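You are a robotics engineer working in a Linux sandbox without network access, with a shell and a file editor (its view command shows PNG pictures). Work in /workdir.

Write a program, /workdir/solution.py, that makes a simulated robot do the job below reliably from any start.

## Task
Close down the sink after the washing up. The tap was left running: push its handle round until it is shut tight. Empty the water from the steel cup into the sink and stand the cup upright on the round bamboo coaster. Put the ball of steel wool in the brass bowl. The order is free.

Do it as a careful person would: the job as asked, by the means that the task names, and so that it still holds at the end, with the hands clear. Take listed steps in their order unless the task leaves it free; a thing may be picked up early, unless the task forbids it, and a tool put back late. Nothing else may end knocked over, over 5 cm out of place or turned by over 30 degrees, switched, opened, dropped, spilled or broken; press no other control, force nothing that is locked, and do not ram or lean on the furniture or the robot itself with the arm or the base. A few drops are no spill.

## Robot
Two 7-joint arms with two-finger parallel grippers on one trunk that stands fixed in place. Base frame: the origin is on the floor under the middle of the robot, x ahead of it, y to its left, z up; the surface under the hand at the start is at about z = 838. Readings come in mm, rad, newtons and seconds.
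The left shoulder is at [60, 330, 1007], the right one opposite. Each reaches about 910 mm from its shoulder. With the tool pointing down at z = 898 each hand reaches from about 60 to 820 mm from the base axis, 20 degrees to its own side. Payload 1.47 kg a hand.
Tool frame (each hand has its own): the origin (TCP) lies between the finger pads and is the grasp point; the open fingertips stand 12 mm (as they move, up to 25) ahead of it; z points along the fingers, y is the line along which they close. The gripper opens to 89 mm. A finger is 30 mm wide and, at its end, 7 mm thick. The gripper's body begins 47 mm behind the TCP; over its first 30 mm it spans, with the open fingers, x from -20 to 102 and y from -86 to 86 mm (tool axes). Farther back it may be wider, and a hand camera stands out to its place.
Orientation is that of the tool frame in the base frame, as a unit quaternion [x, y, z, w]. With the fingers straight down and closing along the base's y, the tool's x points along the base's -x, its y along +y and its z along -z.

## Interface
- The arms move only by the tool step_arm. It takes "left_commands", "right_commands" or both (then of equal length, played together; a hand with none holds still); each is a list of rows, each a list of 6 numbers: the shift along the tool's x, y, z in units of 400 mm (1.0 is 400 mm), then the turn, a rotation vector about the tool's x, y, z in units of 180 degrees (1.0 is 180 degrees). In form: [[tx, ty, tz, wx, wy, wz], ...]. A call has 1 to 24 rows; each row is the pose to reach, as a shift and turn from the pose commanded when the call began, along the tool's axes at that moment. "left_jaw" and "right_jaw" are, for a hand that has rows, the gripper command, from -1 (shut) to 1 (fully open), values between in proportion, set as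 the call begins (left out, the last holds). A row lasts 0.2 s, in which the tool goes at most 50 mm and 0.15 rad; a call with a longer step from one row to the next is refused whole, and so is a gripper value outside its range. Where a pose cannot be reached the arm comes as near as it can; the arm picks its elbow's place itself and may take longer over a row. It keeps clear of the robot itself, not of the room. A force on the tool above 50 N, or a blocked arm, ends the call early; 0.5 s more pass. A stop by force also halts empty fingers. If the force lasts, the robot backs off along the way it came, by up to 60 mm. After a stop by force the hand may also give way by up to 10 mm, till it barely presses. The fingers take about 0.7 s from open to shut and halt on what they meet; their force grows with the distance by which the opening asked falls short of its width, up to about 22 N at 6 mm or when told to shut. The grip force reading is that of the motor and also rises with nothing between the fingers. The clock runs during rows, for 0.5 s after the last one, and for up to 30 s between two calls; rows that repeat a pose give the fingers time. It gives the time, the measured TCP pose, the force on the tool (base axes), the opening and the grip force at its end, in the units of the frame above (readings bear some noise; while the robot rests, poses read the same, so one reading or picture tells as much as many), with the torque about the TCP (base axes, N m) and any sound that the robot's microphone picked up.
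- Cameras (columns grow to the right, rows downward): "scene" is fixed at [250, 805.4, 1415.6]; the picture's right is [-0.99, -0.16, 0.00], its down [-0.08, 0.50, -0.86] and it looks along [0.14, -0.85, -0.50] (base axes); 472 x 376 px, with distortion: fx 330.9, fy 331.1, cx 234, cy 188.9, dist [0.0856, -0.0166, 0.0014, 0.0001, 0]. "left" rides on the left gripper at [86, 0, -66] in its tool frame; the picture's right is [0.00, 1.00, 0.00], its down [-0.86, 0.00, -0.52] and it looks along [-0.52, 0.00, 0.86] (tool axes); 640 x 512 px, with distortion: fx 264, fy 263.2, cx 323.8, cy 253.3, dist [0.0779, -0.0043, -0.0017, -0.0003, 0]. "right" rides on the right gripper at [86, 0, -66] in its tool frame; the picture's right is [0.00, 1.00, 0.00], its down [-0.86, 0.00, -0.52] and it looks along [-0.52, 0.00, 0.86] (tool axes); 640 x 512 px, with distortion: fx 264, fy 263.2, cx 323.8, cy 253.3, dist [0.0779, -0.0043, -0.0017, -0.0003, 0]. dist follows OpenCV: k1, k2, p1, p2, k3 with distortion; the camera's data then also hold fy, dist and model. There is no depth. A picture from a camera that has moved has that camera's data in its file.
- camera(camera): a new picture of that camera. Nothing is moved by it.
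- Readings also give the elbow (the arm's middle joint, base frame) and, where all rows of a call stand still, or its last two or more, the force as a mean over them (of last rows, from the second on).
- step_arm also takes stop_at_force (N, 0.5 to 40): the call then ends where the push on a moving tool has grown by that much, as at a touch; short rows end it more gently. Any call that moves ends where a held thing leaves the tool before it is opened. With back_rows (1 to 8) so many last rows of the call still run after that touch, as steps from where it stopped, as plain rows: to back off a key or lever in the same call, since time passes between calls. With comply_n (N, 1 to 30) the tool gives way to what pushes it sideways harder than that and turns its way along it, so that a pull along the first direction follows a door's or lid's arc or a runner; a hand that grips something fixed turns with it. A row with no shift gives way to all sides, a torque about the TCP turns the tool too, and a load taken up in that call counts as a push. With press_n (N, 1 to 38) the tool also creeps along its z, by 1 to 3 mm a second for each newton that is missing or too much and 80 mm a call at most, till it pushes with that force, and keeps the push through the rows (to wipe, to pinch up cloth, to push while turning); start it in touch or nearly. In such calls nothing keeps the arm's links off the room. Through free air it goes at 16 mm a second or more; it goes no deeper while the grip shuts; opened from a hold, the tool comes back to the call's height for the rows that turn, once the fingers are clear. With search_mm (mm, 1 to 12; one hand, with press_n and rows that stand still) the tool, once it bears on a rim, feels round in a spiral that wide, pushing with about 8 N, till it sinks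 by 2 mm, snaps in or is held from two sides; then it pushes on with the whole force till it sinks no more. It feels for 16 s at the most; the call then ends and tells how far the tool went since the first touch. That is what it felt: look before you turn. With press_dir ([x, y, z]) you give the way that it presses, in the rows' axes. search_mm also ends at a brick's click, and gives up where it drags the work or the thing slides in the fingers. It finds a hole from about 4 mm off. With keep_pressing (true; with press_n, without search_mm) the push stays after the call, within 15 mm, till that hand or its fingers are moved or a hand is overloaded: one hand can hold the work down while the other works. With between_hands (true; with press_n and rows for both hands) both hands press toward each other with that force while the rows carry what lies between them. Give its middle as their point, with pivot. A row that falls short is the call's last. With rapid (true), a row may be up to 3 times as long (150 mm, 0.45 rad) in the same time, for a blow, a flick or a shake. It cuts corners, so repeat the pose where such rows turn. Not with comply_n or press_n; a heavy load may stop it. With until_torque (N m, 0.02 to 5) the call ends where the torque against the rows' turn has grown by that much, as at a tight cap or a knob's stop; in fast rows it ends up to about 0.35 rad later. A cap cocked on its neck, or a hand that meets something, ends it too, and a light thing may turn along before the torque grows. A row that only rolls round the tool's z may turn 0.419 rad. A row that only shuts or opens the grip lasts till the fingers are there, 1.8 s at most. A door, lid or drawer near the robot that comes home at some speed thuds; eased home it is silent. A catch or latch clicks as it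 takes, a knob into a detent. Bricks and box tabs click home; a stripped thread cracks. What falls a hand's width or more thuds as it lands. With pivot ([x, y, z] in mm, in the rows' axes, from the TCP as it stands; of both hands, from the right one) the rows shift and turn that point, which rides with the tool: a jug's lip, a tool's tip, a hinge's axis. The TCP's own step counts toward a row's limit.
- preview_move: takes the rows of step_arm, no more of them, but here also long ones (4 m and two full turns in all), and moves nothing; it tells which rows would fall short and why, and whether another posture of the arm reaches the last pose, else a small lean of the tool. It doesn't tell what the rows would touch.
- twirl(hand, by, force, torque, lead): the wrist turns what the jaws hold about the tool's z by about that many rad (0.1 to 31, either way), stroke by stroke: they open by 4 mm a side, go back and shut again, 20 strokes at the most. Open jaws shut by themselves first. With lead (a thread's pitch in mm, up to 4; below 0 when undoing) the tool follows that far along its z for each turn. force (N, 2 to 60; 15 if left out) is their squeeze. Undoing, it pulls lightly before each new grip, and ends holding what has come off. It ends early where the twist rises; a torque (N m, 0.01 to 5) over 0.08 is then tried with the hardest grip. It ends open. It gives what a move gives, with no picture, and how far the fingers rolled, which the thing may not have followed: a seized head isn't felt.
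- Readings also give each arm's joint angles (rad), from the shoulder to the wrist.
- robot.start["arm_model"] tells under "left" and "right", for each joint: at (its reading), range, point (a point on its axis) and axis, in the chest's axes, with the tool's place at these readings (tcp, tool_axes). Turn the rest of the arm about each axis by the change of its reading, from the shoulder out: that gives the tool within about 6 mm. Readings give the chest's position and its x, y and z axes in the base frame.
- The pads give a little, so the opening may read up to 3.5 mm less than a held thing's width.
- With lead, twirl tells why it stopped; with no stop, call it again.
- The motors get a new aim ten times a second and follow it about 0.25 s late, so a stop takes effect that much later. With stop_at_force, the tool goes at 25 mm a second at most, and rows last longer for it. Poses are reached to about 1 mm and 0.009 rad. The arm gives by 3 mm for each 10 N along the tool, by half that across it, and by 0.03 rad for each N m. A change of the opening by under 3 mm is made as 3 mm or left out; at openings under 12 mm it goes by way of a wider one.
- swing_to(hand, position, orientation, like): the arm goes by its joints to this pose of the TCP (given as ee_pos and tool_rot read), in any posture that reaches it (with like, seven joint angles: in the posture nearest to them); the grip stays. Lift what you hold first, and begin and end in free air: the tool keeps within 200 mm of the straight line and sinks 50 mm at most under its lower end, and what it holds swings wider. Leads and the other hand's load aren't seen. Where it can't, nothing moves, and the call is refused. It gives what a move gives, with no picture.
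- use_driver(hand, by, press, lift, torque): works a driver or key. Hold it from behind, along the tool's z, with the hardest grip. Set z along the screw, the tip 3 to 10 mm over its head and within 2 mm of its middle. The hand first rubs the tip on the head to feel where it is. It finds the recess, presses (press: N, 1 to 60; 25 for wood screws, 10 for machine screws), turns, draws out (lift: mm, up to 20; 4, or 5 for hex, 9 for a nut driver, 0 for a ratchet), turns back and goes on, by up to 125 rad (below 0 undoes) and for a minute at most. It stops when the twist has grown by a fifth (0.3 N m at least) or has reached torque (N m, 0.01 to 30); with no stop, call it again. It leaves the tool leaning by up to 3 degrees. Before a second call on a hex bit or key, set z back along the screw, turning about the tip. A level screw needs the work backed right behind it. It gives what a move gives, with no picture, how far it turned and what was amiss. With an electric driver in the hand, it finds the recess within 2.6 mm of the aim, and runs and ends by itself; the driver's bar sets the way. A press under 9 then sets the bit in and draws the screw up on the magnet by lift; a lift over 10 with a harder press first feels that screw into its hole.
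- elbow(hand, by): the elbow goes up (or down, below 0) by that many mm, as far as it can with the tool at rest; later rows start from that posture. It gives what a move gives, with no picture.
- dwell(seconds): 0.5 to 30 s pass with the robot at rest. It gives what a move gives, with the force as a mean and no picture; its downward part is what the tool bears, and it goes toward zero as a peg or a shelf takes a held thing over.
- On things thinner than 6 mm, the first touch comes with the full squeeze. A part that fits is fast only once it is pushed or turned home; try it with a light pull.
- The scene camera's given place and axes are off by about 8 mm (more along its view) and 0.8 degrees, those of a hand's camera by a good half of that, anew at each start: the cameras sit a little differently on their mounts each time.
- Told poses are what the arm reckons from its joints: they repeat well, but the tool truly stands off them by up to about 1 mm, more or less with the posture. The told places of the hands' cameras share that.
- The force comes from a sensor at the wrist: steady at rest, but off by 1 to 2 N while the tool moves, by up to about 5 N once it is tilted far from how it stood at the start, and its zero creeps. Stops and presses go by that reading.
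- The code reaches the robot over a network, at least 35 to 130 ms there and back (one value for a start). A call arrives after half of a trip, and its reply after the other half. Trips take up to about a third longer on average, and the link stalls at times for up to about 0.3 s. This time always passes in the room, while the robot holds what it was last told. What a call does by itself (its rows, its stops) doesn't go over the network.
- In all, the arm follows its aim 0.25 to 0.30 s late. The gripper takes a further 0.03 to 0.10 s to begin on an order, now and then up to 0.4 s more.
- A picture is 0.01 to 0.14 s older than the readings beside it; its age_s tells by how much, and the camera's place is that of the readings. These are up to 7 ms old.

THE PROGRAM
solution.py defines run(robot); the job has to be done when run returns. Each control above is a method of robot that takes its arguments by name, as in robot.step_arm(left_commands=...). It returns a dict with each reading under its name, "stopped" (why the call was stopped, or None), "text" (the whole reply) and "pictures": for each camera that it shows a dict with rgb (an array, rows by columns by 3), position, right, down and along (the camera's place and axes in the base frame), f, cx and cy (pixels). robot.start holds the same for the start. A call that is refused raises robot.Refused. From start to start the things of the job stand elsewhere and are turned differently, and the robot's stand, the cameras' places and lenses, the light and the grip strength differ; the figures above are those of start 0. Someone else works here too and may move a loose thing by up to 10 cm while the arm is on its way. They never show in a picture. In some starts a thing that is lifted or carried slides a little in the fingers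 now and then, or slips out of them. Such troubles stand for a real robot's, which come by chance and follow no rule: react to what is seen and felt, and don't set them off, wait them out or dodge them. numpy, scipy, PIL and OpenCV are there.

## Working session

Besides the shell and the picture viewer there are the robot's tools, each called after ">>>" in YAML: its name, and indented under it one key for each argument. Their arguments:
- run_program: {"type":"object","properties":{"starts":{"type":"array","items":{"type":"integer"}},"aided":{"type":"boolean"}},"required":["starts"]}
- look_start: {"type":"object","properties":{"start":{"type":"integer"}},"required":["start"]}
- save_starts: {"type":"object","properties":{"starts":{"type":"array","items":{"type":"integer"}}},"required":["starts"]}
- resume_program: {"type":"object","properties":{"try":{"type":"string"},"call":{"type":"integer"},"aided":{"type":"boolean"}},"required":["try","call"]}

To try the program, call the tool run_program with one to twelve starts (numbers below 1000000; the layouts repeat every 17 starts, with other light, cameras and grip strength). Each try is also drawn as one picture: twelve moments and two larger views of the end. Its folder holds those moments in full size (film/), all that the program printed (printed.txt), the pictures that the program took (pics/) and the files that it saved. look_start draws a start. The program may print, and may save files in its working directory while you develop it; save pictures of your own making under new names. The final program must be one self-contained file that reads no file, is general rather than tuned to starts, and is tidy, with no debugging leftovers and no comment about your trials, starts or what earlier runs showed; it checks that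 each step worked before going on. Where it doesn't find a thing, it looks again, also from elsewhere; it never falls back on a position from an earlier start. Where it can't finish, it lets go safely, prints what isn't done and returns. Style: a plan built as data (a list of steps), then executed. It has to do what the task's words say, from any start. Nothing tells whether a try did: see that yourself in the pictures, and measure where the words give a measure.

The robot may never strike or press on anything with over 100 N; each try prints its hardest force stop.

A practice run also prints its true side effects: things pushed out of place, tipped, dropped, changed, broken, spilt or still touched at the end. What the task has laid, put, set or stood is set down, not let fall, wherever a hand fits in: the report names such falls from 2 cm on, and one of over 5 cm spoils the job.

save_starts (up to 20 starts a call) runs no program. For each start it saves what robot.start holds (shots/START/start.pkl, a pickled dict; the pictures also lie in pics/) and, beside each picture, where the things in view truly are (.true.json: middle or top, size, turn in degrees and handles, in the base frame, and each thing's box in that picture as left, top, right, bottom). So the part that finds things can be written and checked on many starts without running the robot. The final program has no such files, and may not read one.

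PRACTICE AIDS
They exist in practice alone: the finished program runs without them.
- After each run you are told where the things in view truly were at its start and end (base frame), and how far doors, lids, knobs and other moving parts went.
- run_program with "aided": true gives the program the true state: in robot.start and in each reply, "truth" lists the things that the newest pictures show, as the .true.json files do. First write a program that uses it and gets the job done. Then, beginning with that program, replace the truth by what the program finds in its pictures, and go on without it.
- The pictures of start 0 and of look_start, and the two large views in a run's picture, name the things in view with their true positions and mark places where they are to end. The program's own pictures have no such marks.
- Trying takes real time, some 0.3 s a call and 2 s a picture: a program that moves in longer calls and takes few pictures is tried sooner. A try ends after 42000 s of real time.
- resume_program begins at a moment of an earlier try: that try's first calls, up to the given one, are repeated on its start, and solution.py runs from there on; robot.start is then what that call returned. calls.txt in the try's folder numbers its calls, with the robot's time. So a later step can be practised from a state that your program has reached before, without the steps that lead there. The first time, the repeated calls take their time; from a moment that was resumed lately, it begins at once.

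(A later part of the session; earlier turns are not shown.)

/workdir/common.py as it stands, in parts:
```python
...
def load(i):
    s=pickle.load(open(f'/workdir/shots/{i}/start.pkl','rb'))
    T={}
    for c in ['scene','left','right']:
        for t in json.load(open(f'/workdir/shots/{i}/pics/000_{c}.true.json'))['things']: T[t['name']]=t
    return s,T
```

>>> run_program:
  starts: [58,59,60,61,62,63,64,65,66,67]

```text
start 58: the program ran to its end; ended at 162 s after 87 calls; force stops 0; side effects: none; picture: runs/024_start58/film.png
truly, at the start (base frame, mm): kitchen tap middle [845.0, -312.0, 1033.0], turned to 55.0 degrees (shut 0.0, open 90.0); steel cup middle [463.0, 8.0, 891.0], turned 155.0 degrees; steel sink middle [660.0, -305.0, 755.0], turned -90.0 degrees; bamboo coaster middle [516.0, 300.0, 841.0], turned -74.0 degrees; steel scourer middle [643.0, 30.0, 855.0], turned -94.0 degrees; bell metal bowl middle [581.0, 157.0, 861.0], turned 19.0 degrees
truly, at the end (base frame, mm): kitchen tap middle [842.0, -305.0, 1033.0], turned to -0.0 degrees (shut 0.0, open 90.0); steel cup middle [517.0, 298.0, 897.0], turned -175.0 degrees; steel sink middle [660.0, -305.0, 755.0], turned -90.0 degrees; bamboo coaster middle [516.0, 300.0, 841.0], turned -74.0 degrees; steel scourer middle [580.0, 155.0, 865.0], turned -93.0 degrees; bell metal bowl middle [581.0, 157.0, 861.0], turned 19.0 degrees; kitchen light switch middle [241.0, -794.0, 1262.0], turned to 22.0 degrees (shut 0.0, open 22.0); yard light switch middle [209.0, -794.0, 1264.0], turned to 0.0 degrees (shut 0.0, open 22.0); exhaust fan switch middle [177.0, -794.0, 1264.0], turned to 0.0 degrees (shut 0.0, open 22.0); wash shed light switch middle [145.0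, -794.0, 1262.0], turned to 22.0 degrees (shut 0.0, open 22.0); white mug middle [727.0, 320.0, 887.0], turned 80.0 degrees; sponge middle [838.0, 55.0, 938.0]; kitchen left window bolt middle [871.0, -18.0, 1128.0], slid to 32.0 (shut 0.0, open 32.0); dish soap dispenser middle [838.0, 55.0, 882.0], turned -90.0 degrees; white mug middle [824.0, 308.0, 887.0], turned -50.0 degrees; white mug middle [720.0, 440.0, 887.0], turned 90.0 degrees
truly, parts that move: kitchen tap turns from 0 (shut) to 90 (open) degrees: 55 at the start, -0 to 55 on the way, -0 at the end; kitchen left window bolt slides from 0 (shut) to 32 (open) mm: 32 at the start, 32 to 32 on the way, 32 at the end; kitchen right window bolt slides from 0 (shut) to 32 (open) mm: 32 at the start, 32 to 32 on the way, 32 at the end; kitchen right window turns from 0 (shut) to 85 (open) degrees: 0 at the start, 0 to 0 on the way, 0 at the end; kitchen light switch turns from 0 (shut) to 22 (open) degrees: 22 at the start, 22 to 22 on the way, 22 at the end; yard light switch turns from 0 (shut) to 22 (open) degrees: 0 at the start, 0 to 0 on the way, 0 at the end; exhaust fan switch turns from 0 (shut) to 22 (open) degrees: 0 at the start, 0 to 0 on the way, 0 at the end; wash shed light switch turns from 0 (shut) to 22 (open) degrees: 22 at the start, 22 to 22 on the way, 22 at the end
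All done.

start 59: the program ran to its end; ended at 201 s after 106 calls; force stops 0; side effects: none; picture: runs/024_start59/film.png
truly, at the start (base frame, mm): kitchen tap middle [745.0, -212.0, 1033.0], turned to 55.0 degrees (shut 0.0, open 90.0); steel cup middle [455.0, 100.0, 891.0], turned -29.0 degrees; steel sink middle [560.0, -205.0, 755.0], turned -90.0 degrees; bamboo coaster middle [478.0, 478.0, 841.0], turned -16.0 degrees; steel scourer middle [602.0, 129.0, 855.0], turned -55.0 degrees; bell metal bowl middle [495.0, 357.0, 861.0], turned -173.0 degrees; kitchen left window bolt middle [771.0, 82.0, 1128.0], slid to 32.0 (shut 0.0, open 32.0); kitchen right window bolt middle [771.0, -21.0, 1128.0], slid to 32.0 (shut 0.0, open 32.0)
truly, at the end (base frame, mm): kitchen tap middle [742.0, -205.0, 1033.0], turned to -0.0 degrees (shut 0.0, open 90.0); steel cup middle [477.0, 481.0, 897.0], turned -159.0 degrees; steel sink middle [560.0, -205.0, 755.0], turned -90.0 degrees; bamboo coaster middle [478.0, 478.0, 841.0], turned -16.0 degrees; steel scourer middle [495.0, 357.0, 865.0], turned -36.0 degrees; bell metal bowl middle [495.0, 357.0, 861.0], turned -173.0 degrees; kitchen light switch middle [141.0, -694.0, 1262.0], turned to 22.0 degrees (shut 0.0, open 22.0); yard light switch middle [109.0, -694.0, 1264.0], turned to 0.0 degrees (shut 0.0, open 22.0); exhaust fan switch middle [77.0, -694.0, 1264.0], turned to 0.0 degrees (shut 0.0, open 22.0); white mug middle [627.0, 420.0, 887.0], turned 80.0 degrees; wash shed light switch middle [45.0, -694.0, 1262.0], turned to 22.0 degrees (shut 0.0, open 22.0); sponge middle [738.0, 155.0, 938.0]; kitchen left window bolt middle [771.0, 82.0, 1128.0], slid to 32.0 (shut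 0.0, open 32.0); dish soap dispenser middle [738.0, 155.0, 882.0], turned -90.0 degrees; white mug middle [724.0, 408.0, 887.0], turned -50.0 degrees; white mug middle [620.0, 540.0, 887.0], turned 90.0 degrees
truly, parts that move: kitchen tap turns from 0 (shut) to 90 (open) degrees: 55 at the start, -0 to 55 on the way, -0 at the end; kitchen left window bolt slides from 0 (shut) to 32 (open) mm: 32 at the start, 32 to 32 on the way, 32 at the end; kitchen right window bolt slides from 0 (shut) to 32 (open) mm: 32 at the start, 32 to 32 on the way, 32 at the end; kitchen right window turns from 0 (shut) to 85 (open) degrees: 0 at the start, 0 to 0 on the way, 0 at the end; kitchen light switch turns from 0 (shut) to 22 (open) degrees: 22 at the start, 22 to 22 on the way, 22 at the end; yard light switch turns from 0 (shut) to 22 (open) degrees: 0 at the start, 0 to 0 on the way, 0 at the end; exhaust fan switch turns from 0 (shut) to 22 (open) degrees: 0 at the start, 0 to 0 on the way, 0 at the end; wash shed light switch turns from 0 (shut) to 22 (open) degrees: 22 at the start, 22 to 22 on the way, 22 at the end
Trouble: the steel wool is not in the grip.
All done.

start 60: the program ran to its end; ended at 166 s after 88 calls; force stops 0; side effects: none; picture: runs/024_start60/film.png
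truly, at the start (base frame, mm): kitchen tap middle [745.0, -162.0, 1033.0], turned to 55.0 degrees (shut 0.0, open 90.0); steel cup middle [475.0, 311.0, 891.0], turned -178.0 degrees; steel sink middle [560.0, -155.0, 755.0], turned -90.0 degrees; bamboo coaster middle [357.0, 315.0, 841.0], turned 7.0 degrees; steel scourer middle [573.0, 117.0, 855.0], turned 147.0 degrees; bell metal bowl middle [602.0, 292.0, 861.0], turned -168.0 degrees; kitchen left window bolt middle [771.0, 132.0, 1128.0], slid to 32.0 (shut 0.0, open 32.0)
truly, at the end (base frame, mm): steel cup middle [359.0, 312.0, 896.0], turned 177.0 degrees; steel sink middle [560.0, -155.0, 755.0], turned -90.0 degrees; bamboo coaster middle [357.0, 315.0, 841.0], turned 7.0 degrees; steel scourer middle [605.0, 294.0, 865.0], turned 151.0 degrees; bell metal bowl middle [602.0, 292.0, 861.0], turned -169.0 degrees; white mug middle [627.0, 470.0, 887.0], turned 80.0 degrees; sponge middle [738.0, 205.0, 938.0]; kitchen left window bolt middle [771.0, 132.0, 1128.0], slid to 32.0 (shut 0.0, open 32.0); dish soap dispenser middle [738.0, 205.0, 882.0], turned -90.0 degrees; white mug middle [724.0, 458.0, 887.0], turned -50.0 degrees; white mug middle [620.0, 590.0, 887.0], turned 90.0 degrees; kitchen right window bolt middle [771.0, 29.0, 1128.0], slid to 32.0 (shut 0.0, open 32.0); wooden spatula middle [701.0, 590.0, 954.0], turned 91.0 degrees
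truly, parts that move: kitchen tap turns from 0 (shut) to 90 (open) degrees: 55 at the start, -0 to 55 on the way, -0 at the end; kitchen left window bolt slides from 0 (shut) to 32 (open) mm: 32 at the start, 32 to 32 on the way, 32 at the end; kitchen right window bolt slides from 0 (shut) to 32 (open) mm: 32 at the start, 32 to 32 on the way, 32 at the end; kitchen right window turns from 0 (shut) to 85 (open) degrees: 0 at the start, 0 to 0 on the way, 0 at the end
All done.

start 61: the program ran to its end; ended at 177 s after 95 calls; force stops 0; side effects: none; picture: runs/024_start61/film.png
truly, at the start (base frame, mm): kitchen tap middle [745.0, -312.0, 1033.0], turned to 55.0 degrees (shut 0.0, open 90.0); steel cup middle [358.0, 117.0, 891.0], turned 37.0 degrees; steel sink middle [560.0, -305.0, 755.0], turned -90.0 degrees; bamboo coaster middle [382.0, 321.0, 841.0], turned 86.0 degrees; steel scourer middle [617.0, 9.0, 855.0], turned -63.0 degrees; bell metal bowl middle [605.0, 148.0, 861.0], turned -132.0 degrees; kitchen left window bolt middle [771.0, -18.0, 1128.0], slid to 32.0 (shut 0.0, open 32.0); kitchen right window bolt middle [771.0, -121.0, 1128.0], slid to 32.0 (shut 0.0, open 32.0); sponge middle [738.0, 56.0, 938.0]
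truly, at the end (base frame, mm): kitchen tap middle [742.0, -305.0, 1033.0], turned to -0.0 degrees (shut 0.0, open 90.0); steel cup middle [383.0, 320.0, 897.0], turned 71.0 degrees; steel sink middle [560.0, -305.0, 755.0], turned -90.0 degrees; bamboo coaster middle [382.0, 321.0, 841.0], turned 86.0 degrees; steel scourer middle [607.0, 152.0, 865.0], turned -39.0 degrees; bell metal bowl middle [604.0, 148.0, 861.0], turned -132.0 degrees; white mug middle [627.0, 320.0, 887.0], turned 80.0 degrees; sponge middle [738.0, 56.0, 938.0]; kitchen left window bolt middle [771.0, -18.0, 1128.0], slid to 32.0 (shut 0.0, open 32.0); dish soap dispenser middle [738.0, 55.0, 882.0], turned -90.0 degrees; white mug middle [724.0, 308.0, 887.0], turned -50.0 degrees; white mug middle [620.0, 441.0, 887.0], turned 90.0 degrees; kitchen right window bolt middle [771.0, -121.0, 1128.0], slid to 32.0 (shut 0.0, open 32.0)
truly, parts that move: kitchen tap turns from 0 (shut) to 90 (open) degrees: 55 at the start, -0 to 55 on the way, -0 at the end; kitchen left window bolt slides from 0 (shut) to 32 (open) mm: 32 at the start, 32 to 32 on the way, 32 at the end; kitchen right window bolt slides from 0 (shut) to 32 (open) mm: 32 at the start, 32 to 32 on the way, 32 at the end; kitchen right window turns from 0 (shut) to 85 (open) degrees: 0 at the start, 0 to 0 on the way, 0 at the end
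All done.

start 62: the program ran to its end; ended at 182 s after 93 calls; force stops 0; side effects: none; picture: runs/024_start62/film.png
truly, at the start (base frame, mm): kitchen tap middle [745.0, -212.0, 1033.0], turned to 55.0 degrees (shut 0.0, open 90.0); steel cup middle [352.0, 107.0, 891.0], turned 101.0 degrees; steel sink middle [560.0, -205.0, 755.0], turned -90.0 degrees; bamboo coaster middle [477.0, 272.0, 841.0], turned 80.0 degrees; steel scourer middle [680.0, 288.0, 855.0], turned 82.0 degrees; bell metal bowl middle [486.0, 403.0, 861.0], turned 120.0 degrees
truly, at the end (base frame, mm): steel cup middle [478.0, 270.0, 897.0], turned 107.0 degrees; steel sink middle [560.0, -205.0, 755.0], turned -90.0 degrees; bamboo coaster middle [477.0, 272.0, 841.0], turned 80.0 degrees; steel scourer middle [489.0, 402.0, 865.0], turned 0.0 degrees; bell metal bowl middle [486.0, 404.0, 861.0], turned 121.0 degrees; white mug middle [627.0, 420.0, 887.0], turned 80.0 degrees; sponge middle [738.0, 156.0, 938.0]; kitchen left window bolt middle [771.0, 82.0, 1128.0], slid to 32.0 (shut 0.0, open 32.0); dish soap dispenser middle [738.0, 155.0, 882.0], turned -90.0 degrees; white mug middle [724.0, 408.0, 887.0], turned -50.0 degrees; white mug middle [620.0, 541.0, 887.0], turned 90.0 degrees; wooden spatula middle [701.0, 540.0, 954.0], turned 91.0 degrees
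truly, parts that move: kitchen tap turns from 0 (shut) to 90 (open) degrees: 55 at the start, -0 to 55 on the way, -0 at the end; kitchen left window bolt slides from 0 (shut) to 32 (open) mm: 32 at the start, 32 to 32 on the way, 32 at the end; kitchen right window bolt slides from 0 (shut) to 32 (open) mm: 32 at the start, 32 to 32 on the way, 32 at the end; kitchen right window turns from 0 (shut) to 85 (open) degrees: 0 at the start, 0 to 0 on the way, 0 at the end
All done.

start 63: the program ran to its end; ended at 162 s after 88 calls; force stops 0; side effects: none; picture: runs/024_start63/film.png
truly, at the start (base frame, mm): kitchen tap middle [845.0, -212.0, 1033.0], turned to 55.0 degrees (shut 0.0, open 90.0); steel cup middle [443.0, 91.0, 891.0], turned 161.0 degrees; steel sink middle [660.0, -205.0, 755.0], turned -90.0 degrees; bamboo coaster middle [524.0, 291.0, 841.0], turned -69.0 degrees; steel scourer middle [573.0, 85.0, 855.0], turned 79.0 degrees; bell metal bowl middle [649.0, 229.0, 861.0], turned 176.0 degrees
truly, at the end (base frame, mm): kitchen tap middle [842.0, -205.0, 1033.0], turned to -0.0 degrees (shut 0.0, open 90.0); steel cup middle [526.0, 293.0, 897.0], turned 175.0 degrees; steel sink middle [660.0, -205.0, 755.0], turned -90.0 degrees; bamboo coaster middle [524.0, 291.0, 841.0], turned -69.0 degrees; steel scourer middle [652.0, 227.0, 865.0], turned 79.0 degrees; bell metal bowl middle [648.0, 229.0, 861.0], turned 176.0 degrees; white mug middle [727.0, 420.0, 887.0], turned 80.0 degrees; sponge middle [838.0, 156.0, 938.0]; kitchen left window bolt middle [871.0, 82.0, 1128.0], slid to 32.0 (shut 0.0, open 32.0); dish soap dispenser middle [838.0, 155.0, 882.0], turned -90.0 degrees; white mug middle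 [824.0, 408.0, 887.0], turned -50.0 degrees; white mug middle [720.0, 541.0, 887.0], turned 90.0 degrees; kitchen right window bolt middle [871.0, -21.0, 1128.0], slid to 32.0 (shut 0.0, open 32.0); wooden spatula middle [801.0, 540.0, 954.0], turned 91.0 degrees
truly, parts that move: kitchen tap turns from 0 (shut) to 90 (open) degrees: 55 at the start, -0 to 55 on the way, -0 at the end; kitchen left window bolt slides from 0 (shut) to 32 (open) mm: 32 at the start, 32 to 32 on the way, 32 at the end; kitchen right window bolt slides from 0 (shut) to 32 (open) mm: 32 at the start, 32 to 32 on the way, 32 at the end; kitchen right window turns from 0 (shut) to 85 (open) degrees: 0 at the start, 0 to 0 on the way, 0 at the end; wash shed light switch turns from 0 (shut) to 22 (open) degrees: 22 at the start, 22 to 22 on the way, 22 at the end
All done.

start 64: the program ran to its end; ended at 159 s after 88 calls; force stops 0; side effects: none; picture: runs/024_start64/film.png
truly, at the start (base frame, mm): kitchen tap middle [695.0, -262.0, 1033.0], turned to 55.0 degrees (shut 0.0, open 90.0); steel cup middle [370.0, 50.0, 891.0], turned -90.0 degrees; steel sink middle [510.0, -255.0, 755.0], turned -90.0 degrees; bamboo coaster middle [310.0, 171.0, 841.0], turned 122.0 degrees; steel scourer middle [486.0, 97.0, 855.0], turned -12.0 degrees; bell metal bowl middle [410.0, 311.0, 861.0], turned 44.0 degrees; kitchen right window bolt middle [721.0, -71.0, 1128.0], slid to 32.0 (shut 0.0, open 32.0); kitchen left window bolt middle [721.0, 32.0, 1128.0], slid to 32.0 (shut 0.0, open 32.0)
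truly, at the end (base frame, mm): kitchen tap middle [692.0, -255.0, 1033.0], turned to -0.0 degrees (shut 0.0, open 90.0); steel cup middle [311.0, 168.0, 897.0], turned -68.0 degrees; steel sink middle [510.0, -255.0, 755.0], turned -90.0 degrees; bamboo coaster middle [310.0, 171.0, 841.0], turned 122.0 degrees; steel scourer middle [407.0, 308.0, 865.0], turned -25.0 degrees; bell metal bowl middle [409.0, 311.0, 861.0], turned 45.0 degrees; kitchen light switch middle [91.0, -744.0, 1262.0], turned to 22.0 degrees (shut 0.0, open 22.0); yard light switch middle [59.0, -744.0, 1264.0], turned to 0.0 degrees (shut 0.0, open 22.0); white mug middle [577.0, 370.0, 887.0], turned 80.0 degrees; sponge middle [688.0, 105.0, 938.0]; exhaust fan switch middle [27.0, -744.0, 1264.0], turned to 0.0 degrees (shut 0.0, open 22.0); kitchen left window bolt middle [721.0, 32.0, 1128.0], slid to 32.0 (shut 0.0, open 32.0); wash shed light switch middle [-5.0, -744.0, 1262.0], turned to 22.0 degrees (shut 0.0, open 22.0); dish soap dispenser middle [688.0, 105.0, 882.0], turned -90.0 degrees; white mug middle [674.0, 358.0, 887.0], turned -50.0 degrees; white mug middle [570.0, 491.0, 887.0], turned 90.0 degrees
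truly, parts that move: kitchen tap turns from 0 (shut) to 90 (open) degrees: 55 at the start, -0 to 55 on the way, -0 at the end; kitchen right window bolt slides from 0 (shut) to 32 (open) mm: 32 at the start, 32 to 32 on the way, 32 at the end; kitchen left window bolt slides from 0 (shut) to 32 (open) mm: 32 at the start, 32 to 32 on the way, 32 at the end; kitchen right window turns from 0 (shut) to 85 (open) degrees: 0 at the start, 0 to 0 on the way, 0 at the end; kitchen light switch turns from 0 (shut) to 22 (open) degrees: 22 at the start, 22 to 22 on the way, 22 at the end; yard light switch turns from 0 (shut) to 22 (open) degrees: 0 at the start, 0 to 0 on the way, 0 at the end; exhaust fan switch turns from 0 (shut) to 22 (open) degrees: 0 at the start, 0 to 0 on the way, 0 at the end; wash shed light switch turns from 0 (shut) to 22 (open) degrees: 22 at the start, 22 to 22 on the way, 22 at the end
All done.

start 65: the program ran to its end; ended at 196 s after 107 calls; force stops 0; side effects: none; picture: runs/024_start65/film.png
truly, at the start (base frame, mm): kitchen tap middle [745.0, -162.0, 1033.0], turned to 55.0 degrees (shut 0.0, open 90.0); steel cup middle [339.0, 189.0, 891.0], turned -116.0 degrees; steel sink middle [560.0, -155.0, 755.0], turned -90.0 degrees; bamboo coaster middle [415.0, 349.0, 841.0], turned -115.0 degrees; steel scourer middle [573.0, 175.0, 855.0], turned -49.0 degrees; bell metal bowl middle [582.0, 320.0, 861.0], turned -107.0 degrees; kitchen left window bolt middle [771.0, 132.0, 1128.0], slid to 32.0 (shut 0.0, open 32.0)
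truly, at the end (base frame, mm): kitchen tap middle [742.0, -155.0, 1033.0], turned to 0.0 degrees (shut 0.0, open 90.0); steel cup middle [416.0, 346.0, 896.0], turned -116.0 degrees; steel sink middle [560.0, -155.0, 755.0], turned -90.0 degrees; bamboo coaster middle [415.0, 349.0, 841.0], turned -115.0 degrees; steel scourer middle [583.0, 323.0, 865.0], turned -8.0 degrees; bell metal bowl middle [582.0, 319.0, 861.0], turned -107.0 degrees; kitchen light switch middle [141.0, -644.0, 1262.0], turned to 22.0 degrees (shut 0.0, open 22.0); yard light switch middle [109.0, -644.0, 1264.0], turned to 0.0 degrees (shut 0.0, open 22.0); exhaust fan switch middle [77.0, -644.0, 1264.0], turned to 0.0 degrees (shut 0.0, open 22.0); white mug middle [627.0, 470.0, 887.0], turned 80.0 degrees; wash shed light switch middle [45.0, -644.0, 1262.0], turned to 22.0 degrees (shut 0.0, open 22.0); sponge middle [738.0, 206.0, 938.0]; kitchen left window bolt middle [771.0, 132.0, 1128.0], slid to 32.0 (shut 0.0, open 32.0); dish soap dispenser middle [738.0, 205.0, 882.0], turned -90.0 degrees; white mug middle [724.0, 458.0, 887.0], turned -50.0 degrees; white mug middle [620.0, 591.0, 887.0], turned 90.0 degrees
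truly, parts that move: kitchen tap turns from 0 (shut) to 90 (open) degrees: 55 at the start, -0 to 55 on the way, 0 at the end; kitchen left window bolt slides from 0 (shut) to 32 (open) mm: 32 at the start, 32 to 32 on the way, 32 at the end; kitchen right window bolt slides from 0 (shut) to 32 (open) mm: 32 at the start, 32 to 32 on the way, 32 at the end; kitchen right window turns from 0 (shut) to 85 (open) degrees: 0 at the start, 0 to 0 on the way, 0 at the end; kitchen light switch turns from 0 (shut) to 22 (open) degrees: 22 at the start, 22 to 22 on the way, 22 at the end; yard light switch turns from 0 (shut) to 22 (open) degrees: 0 at the start, 0 to 0 on the way, 0 at the end; exhaust fan switch turns from 0 (shut) to 22 (open) degrees: 0 at the start, 0 to 0 on the way, 0 at the end; wash shed light switch turns from 0 (shut) to 22 (open) degrees: 22 at the start, 22 to 22 on the way, 22 at the end
Trouble: the left hand did not get to its goal (stopped in row 9 (left hand): the held thing left the tool; the commanded pose is now the measured one).
All done.

start 66: the program ran to its end; ended at 161 s after 89 calls; force stops 0; side effects: none; picture: runs/024_start66/film.png
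truly, at the start (base frame, mm): kitchen tap middle [745.0, -212.0, 1033.0], turned to 55.0 degrees (shut 0.0, open 90.0); steel cup middle [389.0, 99.0, 891.0], turned -166.0 degrees; steel sink middle [560.0, -205.0, 755.0], turned -90.0 degrees; bamboo coaster middle [417.0, 430.0, 841.0], turned -91.0 degrees; steel scourer middle [583.0, 61.0, 855.0], turned 83.0 degrees; bell metal bowl middle [509.0, 246.0, 861.0], turned -171.0 degrees; kitchen light switch middle [141.0, -694.0, 1262.0], turned to 22.0 degrees (shut 0.0, open 22.0); yard light switch middle [109.0, -694.0, 1264.0], turned to 0.0 degrees (shut 0.0, open 22.0); exhaust fan switch middle [77.0, -694.0, 1264.0], turned to 0.0 degrees (shut 0.0, open 22.0); kitchen left window bolt middle [771.0, 82.0, 1128.0], slid to 32.0 (shut 0.0, open 32.0); kitchen right window bolt middle [771.0, -21.0, 1128.0], slid to 32.0 (shut 0.0, open 32.0); sponge middle [738.0, 156.0, 938.0]
truly, at the end (base frame, mm): kitchen tap middle [742.0, -205.0, 1033.0], turned to -0.0 degrees (shut 0.0, open 90.0); steel cup middle [418.0, 428.0, 897.0], turned -143.0 degrees; steel sink middle [560.0, -205.0, 755.0], turned -90.0 degrees; bamboo coaster middle [417.0, 430.0, 841.0], turned -91.0 degrees; steel scourer middle [510.0, 246.0, 865.0], turned 77.0 degrees; bell metal bowl middle [507.0, 246.0, 861.0], turned -171.0 degrees; white mug middle [627.0, 420.0, 887.0], turned 80.0 degrees; sponge middle [738.0, 156.0, 938.0]; kitchen left window bolt middle [771.0, 82.0, 1128.0], slid to 32.0 (shut 0.0, open 32.0); dish soap dispenser middle [738.0, 155.0, 882.0], turned -90.0 degrees; white mug middle [724.0, 408.0, 887.0], turned -50.0 degrees; white mug middle [620.0, 541.0, 887.0], turned 90.0 degrees;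 kitchen right window bolt middle [771.0, -21.0, 1128.0], slid to 32.0 (shut 0.0, open 32.0); wooden spatula middle [701.0, 540.0, 954.0], turned 91.0 degrees
truly, parts that move: kitchen tap turns from 0 (shut) to 90 (open) degrees: 55 at the start, -0 to 55 on the way, -0 at the end; kitchen light switch turns from 0 (shut) to 22 (open) degrees: 22 at the start, 22 to 22 on the way, 22 at the end; yard light switch turns from 0 (shut) to 22 (open) degrees: 0 at the start, 0 to 0 on the way, 0 at the end; exhaust fan switch turns from 0 (shut) to 22 (open) degrees: 0 at the start, 0 to 0 on the way, 0 at the end; kitchen left window bolt slides from 0 (shut) to 32 (open) mm: 32 at the start, 32 to 32 on the way, 32 at the end; kitchen right window bolt slides from 0 (shut) to 32 (open) mm: 32 at the start, 32 to 32 on the way, 32 at the end; kitchen right window turns from 0 (shut) to 85 (open) degrees: 0 at the start, 0 to 0 on the way, 0 at the end
All done.

start 67: the program ran to its end; ended at 161 s after 87 calls; force stops 0; side effects: none; picture: runs/024_start67/film.png
truly, at the start (base frame, mm): kitchen tap middle [745.0, -212.0, 1033.0], turned to 55.0 degrees (shut 0.0, open 90.0); steel cup middle [475.0, 110.0, 891.0], turned 4.0 degrees; steel sink middle [560.0, -205.0, 755.0], turned -90.0 degrees; bamboo coaster middle [339.0, 276.0, 841.0], turned 75.0 degrees; steel scourer middle [612.0, 133.0, 855.0], turned 96.0 degrees; bell metal bowl middle [525.0, 268.0, 861.0], turned 90.0 degrees; kitchen light switch middle [141.0, -694.0, 1262.0], turned to 22.0 degrees (shut 0.0, open 22.0); yard light switch middle [109.0, -694.0, 1264.0], turned to 0.0 degrees (shut 0.0, open 22.0)
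truly, at the end (base frame, mm): kitchen tap middle [742.0, -205.0, 1033.0], turned to -0.0 degrees (shut 0.0, open 90.0); steel cup middle [340.0, 272.0, 897.0], turned 29.0 degrees; steel sink middle [560.0, -205.0, 755.0], turned -90.0 degrees; bamboo coaster middle [339.0, 276.0, 841.0], turned 75.0 degrees; steel scourer middle [525.0, 265.0, 865.0], turned 129.0 degrees; bell metal bowl middle [525.0, 269.0, 861.0], turned 89.0 degrees; white mug middle [627.0, 420.0, 887.0], turned 80.0 degrees; sponge middle [738.0, 156.0, 938.0]; kitchen left window bolt middle [771.0, 82.0, 1128.0], slid to 32.0 (shut 0.0, open 32.0); dish soap dispenser middle [738.0, 155.0, 882.0], turned -90.0 degrees; white mug middle [724.0, 408.0, 887.0], turned -50.0 degrees; white mug middle [620.0, 541.0, 887.0], turned 90.0 degrees; kitchen right window bolt middle [771.0, -21.0, 1128.0], slid to 32.0 (shut 0.0, open 32.0); wooden spatula middle [701.0, 540.0, 954.0], turned 91.0 degrees
truly, parts that move: kitchen tap turns from 0 (shut) to 90 (open) degrees: 55 at the start, -0 to 55 on the way, -0 at the end; kitchen light switch turns from 0 (shut) to 22 (open) degrees: 22 at the start, 22 to 22 on the way, 22 at the end; yard light switch turns from 0 (shut) to 22 (open) degrees: 0 at the start, 0 to 0 on the way, 0 at the end; kitchen left window bolt slides from 0 (shut) to 32 (open) mm: 32 at the start, 32 to 32 on the way, 32 at the end; kitchen right window bolt slides from 0 (shut) to 32 (open) mm: 32 at the start, 32 to 32 on the way, 32 at the end; kitchen right window turns from 0 (shut) to 85 (open) degrees: 0 at the start, 0 to 0 on the way, 0 at the end
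All done.
```

```bash
cd /workdir && for r in 59 65; do echo == $r; ls runs/024_start$r/pics | grep "left.png" | tr '\n' ' '; echo; awk '$1>=56 && $1<=84' runs/024_start$r/calls.txt | tr '\n' ';'; echo; done; ls runs/024_start59 runs/024_start59/film; cat runs/024_start59/pics/$(ls runs/024_start59/pics | grep left.json | tail -1) | cut -c1-400
```

```text
== 59
000_left.png 002_left.png 005_left.png 007_left.png 036_left.png 039_left.png 044_left.png 047_left.png 060_left.png 064_left.png 065_left.png 076_left.png 080_left.png 083_left.png 092_left.png 094_left.png 095_left.png 098_left.png 101_left.png 110_left.png 113_left.png 124_left.png 126_left.png 128_left.png 131_left.png 
56 110.0 s step_arm;57 111.8 s step_arm;58 113.6 s step_arm;59 114.8 s step_arm;60 114.9 s camera;61 119.6 s step_arm;62 123.6 s step_arm;63 123.6 s camera;64 125.7 s step_arm;65 129.4 s step_arm;66 129.5 s camera;67 133.0 s step_arm;68 134.8 s step_arm;69 136.4 s step_arm;70 138.3 s step_arm;71 140.9 s step_arm;72 143.1 s step_arm;73 143.2 s camera;74 145.8 s step_arm;75 145.8 s camera;76 146.7 s camera;77 149.1 s step_arm;78 149.2 s camera;79 151.3 s step_arm;80 155.4 s step_arm;81 155.5 s camera;82 158.9 s step_arm;83 160.7 s step_arm;84 162.3 s step_arm;
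== 65
000_left.png 002_left.png 005_left.png 007_left.png 037_left.png 040_left.png 045_left.png 048_left.png 061_left.png 064_left.png 065_left.png 074_left.png 076_left.png 080_left.png 090_left.png 092_left.png 094_left.png 095_left.png 097_left.png 099_left.png 103_left.png 111_left.png 115_left.png 126_left.png 128_left.png 130_left.png 132_left.png 
56 110.5 s step_arm;57 111.8 s step_arm;58 111.8 s camera;59 114.5 s step_arm;60 114.6 s camera;61 116.7 s step_arm;62 120.4 s step_arm;63 120.4 s camera;64 123.9 s step_arm;65 125.7 s step_arm;66 127.3 s step_arm;67 129.7 s step_arm;68 131.7 s step_arm;69 133.3 s step_arm;70 135.5 s step_arm;71 135.6 s camera;72 138.6 s step_arm;73 138.7 s camera;74 139.5 s camera;75 139.8 s camera;76 141.9 s step_arm;77 141.9 s camera;78 144.8 s step_arm;79 144.8 s camera;80 146.9 s step_arm;81 150.6 s step_arm;82 150.6 s camera;83 154.1 s step_arm;84 155.9 s step_arm;
runs/024_start59:
calls.txt
film
film.png
pics
printed.txt
solution.py

runs/024_start59/film:
00_0s.png
01_16s.png
02_37s.png
03_50s.png
04_66s.png
05_87s.png
06_99s.png
07_124s.png
08_141s.png
09_159s.png
10_190s.png
11_201s.png
{"position": [345.4, 211.6, 1187.8], "right": [-0.2925, 0.9563, 0.0021], "down": [0.8799, 0.2683, 0.392], "along": [0.3743, 0.1166, -0.92], "f": 264.0, "cx": 323.8, "cy": 253.3, "fy": 263.2, "dist": [0.0779, -0.0043, -0.0017, -0.0003, 0], "model": "radial", "age_s": 0.093}
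```

```bash
cd /workdir && python3 - <<'EOF'
import cv2, numpy as np, glob, json
def tile(f,label):
    im=cv2.resize(cv2.imread(f),(400,320)); cv2.putText(im,label,(5,18),0,0.55,(0,255,255),2); return im
R='runs/024_start%d/pics/%03d_left.png'
rows=[np.hstack([tile(R%(59,k),'59 #%d'%k) for k in (83,92,98)]+[tile('runs/024_start59/film/08_141s.png','59 141s')]),
      np.hstack([tile(R%(65,k),'65 #%d'%k) for k in (80,90,97,99)])]
cv2.imwrite('pics/slips.png',np.vstack(rows))
# the cup's inside: last look before the grasp, and first look after setting it down
out=[]
for s in (58,61,64,67):
    fs=sorted(glob.glob('runs/024_start%d/pics/*_left.png'%s))
    out.append(np.vstack([tile(fs[5],'%d before'%s),tile(fs[10],'%d after'%s)]))
cv2.imwrite('pics/cups.png',np.hstack(out))
EOF
```

```text
(no output)
```

View /workdir/pics/slips.png

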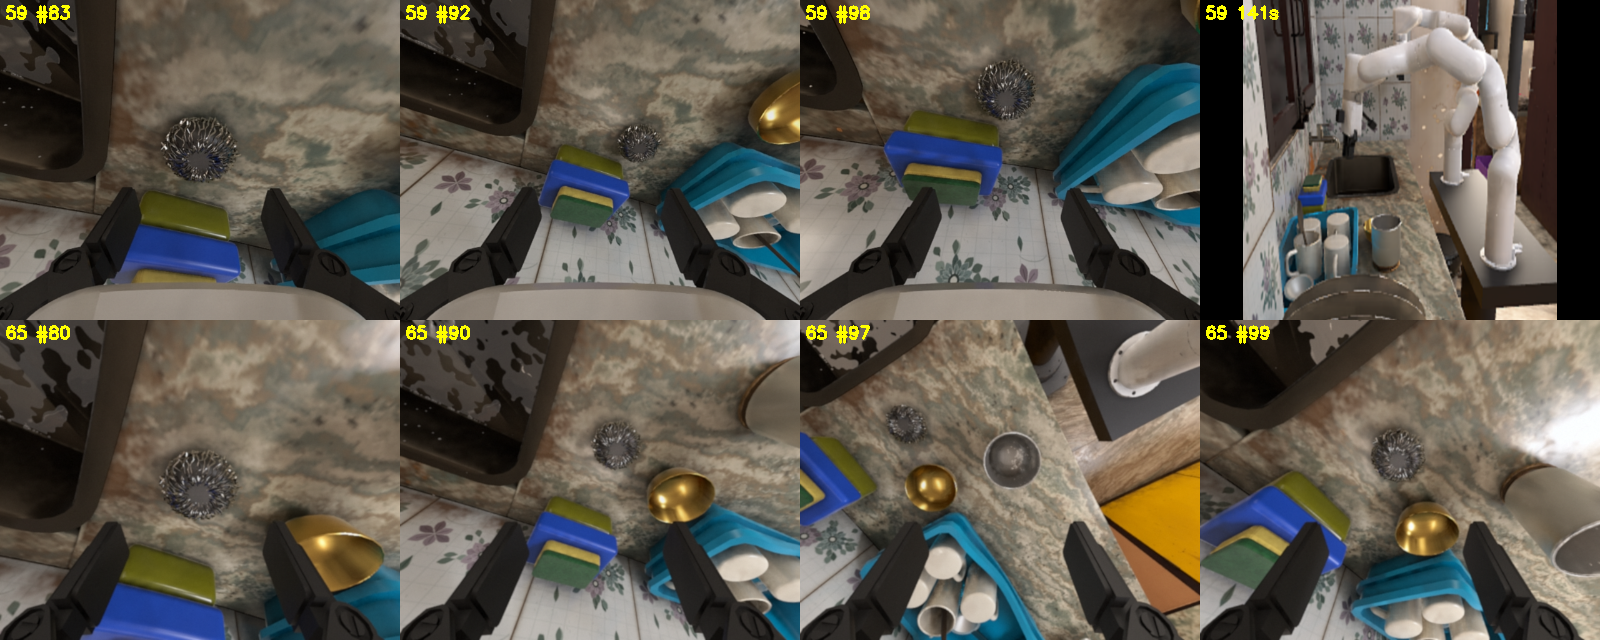

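View /workdir/pics/cups.png

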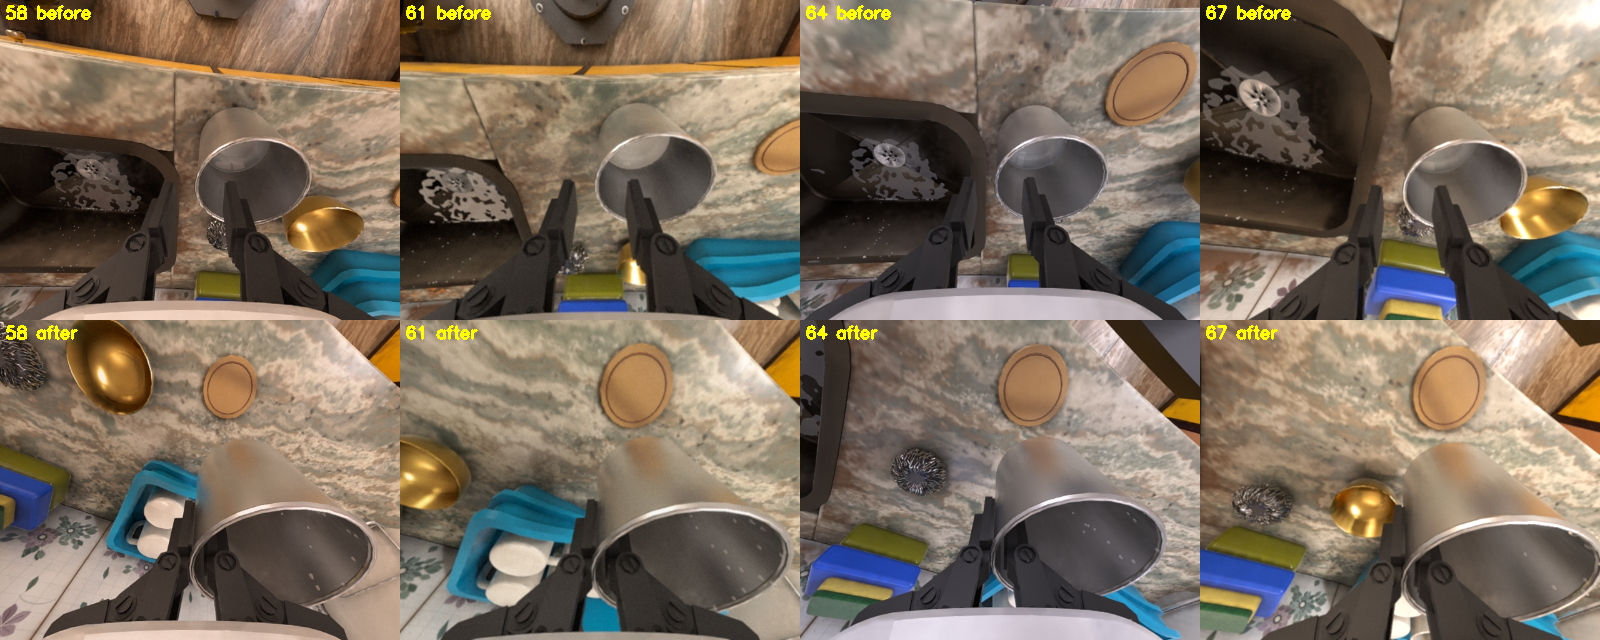

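```bash
cd /workdir && python3 - <<'EOF'
import cv2, numpy as np, glob, json
ends={58:(517,298),59:(477,481),60:(359,312),61:(383,320),62:(478,270),63:(526,293),64:(311,168),65:(416,346),66:(418,428),67:(340,272)}
starts={58:(463,8),59:(455,100),60:(475,311),61:(358,117),62:(352,107),63:(443,91),64:(370,50),65:(339,189),66:(389,99),67:(475,110)}
def crop(files,xy,label):
    best=None
    for f in files:
        d=json.load(open(f.replace('.png','.json'))); A=np.array([d['right'],d['down'],d['along']]); r=np.array([*xy,945])-d['position']; l=A@r
        u,v=l[:2]/l[2]*d['f']+[d['cx'],d['cy']]
        if l[2]<0 or not(50<u<590 and 40<v<310): continue
        slope=np.hypot(*r[:2])/-r[2]
        if best is None or slope<best[0]: best=(slope,f,u,v,60*d['f']/l[2])
    _,f,u,v,h=best; im=cv2.getRectSubPix(cv2.imread(f),(int(2*h),int(2*h)),(float(u),float(v))); im=cv2.resize(im,(160,160),interpolation=cv2.INTER_CUBIC)
    cv2.putText(im,label,(3,14),0,0.5,(0,255,255),2); return im
cols=[]
for s in ends:
    fs=sorted(glob.glob('runs/024_start%d/pics/*_left.png'%s))
    cols.append(np.vstack([crop(fs[:5],starts[s],'%d full'%s),crop(fs[11:],ends[s],'%d end'%s)]))
cv2.imwrite('pics/cups2.png',np.hstack(cols))
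EOF
```

```text
(no output)
```

View /workdir/pics/cups2.png

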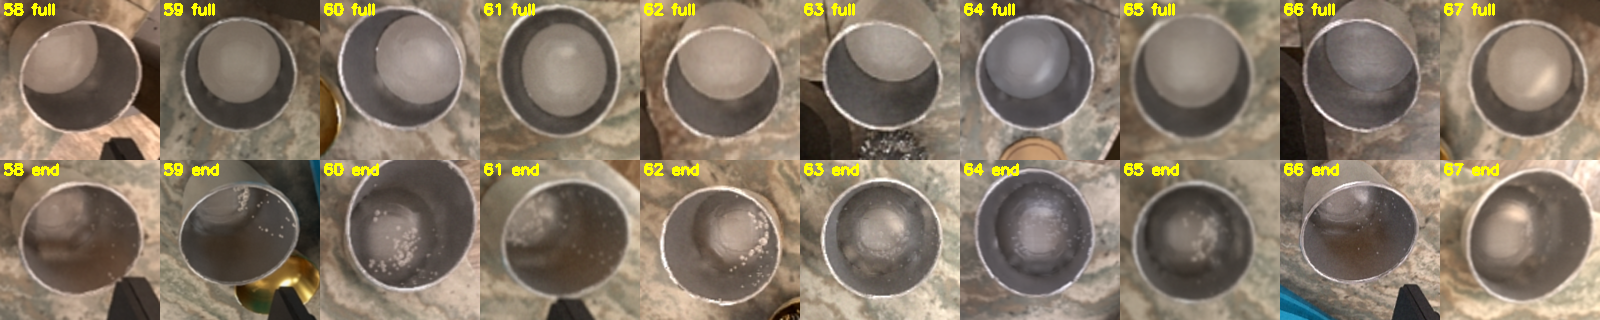

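```bash
cd /workdir && for r in runs/019* runs/023*; do echo -n "$(basename $r): "; grep weigh $r/log.txt | awk '{printf "%s ", $2}'; echo; done; md5sum solution.py runs/024_start67/solution.py; ls -la /workdir
```

```text
019_start43: 1.8 1.1 
019_start44: 2.2 0.9 
019_start46: 1.5 1.0 
019_start47: 2.6 1.3 
019_start48: 1.7 0.9 
019_start49: 2.0 1.3 
023_start50: 2.0 1.0 
023_start51: 1.6 1.1 
023_start52: 2.3 1.4 
023_start53: 2.1 1.2 
023_start54: 2.1 1.3 
023_start55: 2.1 1.5 
023_start56: 2.1 1.3 
023_start57: 2.0 1.1 
17bbee1b0cb6a8f20c4c0147397cbfd8  solution.py
17bbee1b0cb6a8f20c4c0147397cbfd8  runs/024_start67/solution.py
total 80
drwxr-xr-x  7 agent agent  4096 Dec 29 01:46 .
drwxr-xr-x 22 root  root   4096 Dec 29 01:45 ..
-rw-r--r--  1 agent agent   328 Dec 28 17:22 common.py
drwxr-xr-x  2 agent agent  4096 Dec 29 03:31 dev
drwxr-xr-x  2 agent agent  4096 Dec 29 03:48 pics
drwxr-xr-x 81 agent agent  4096 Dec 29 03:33 runs
drwxr-xr-x 19 agent agent  4096 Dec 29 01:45 shots
-rw-r--r--  1 agent agent 45799 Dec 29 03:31 solution.py
drwxr-xr-x  3 agent agent  4096 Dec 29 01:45 start0
```

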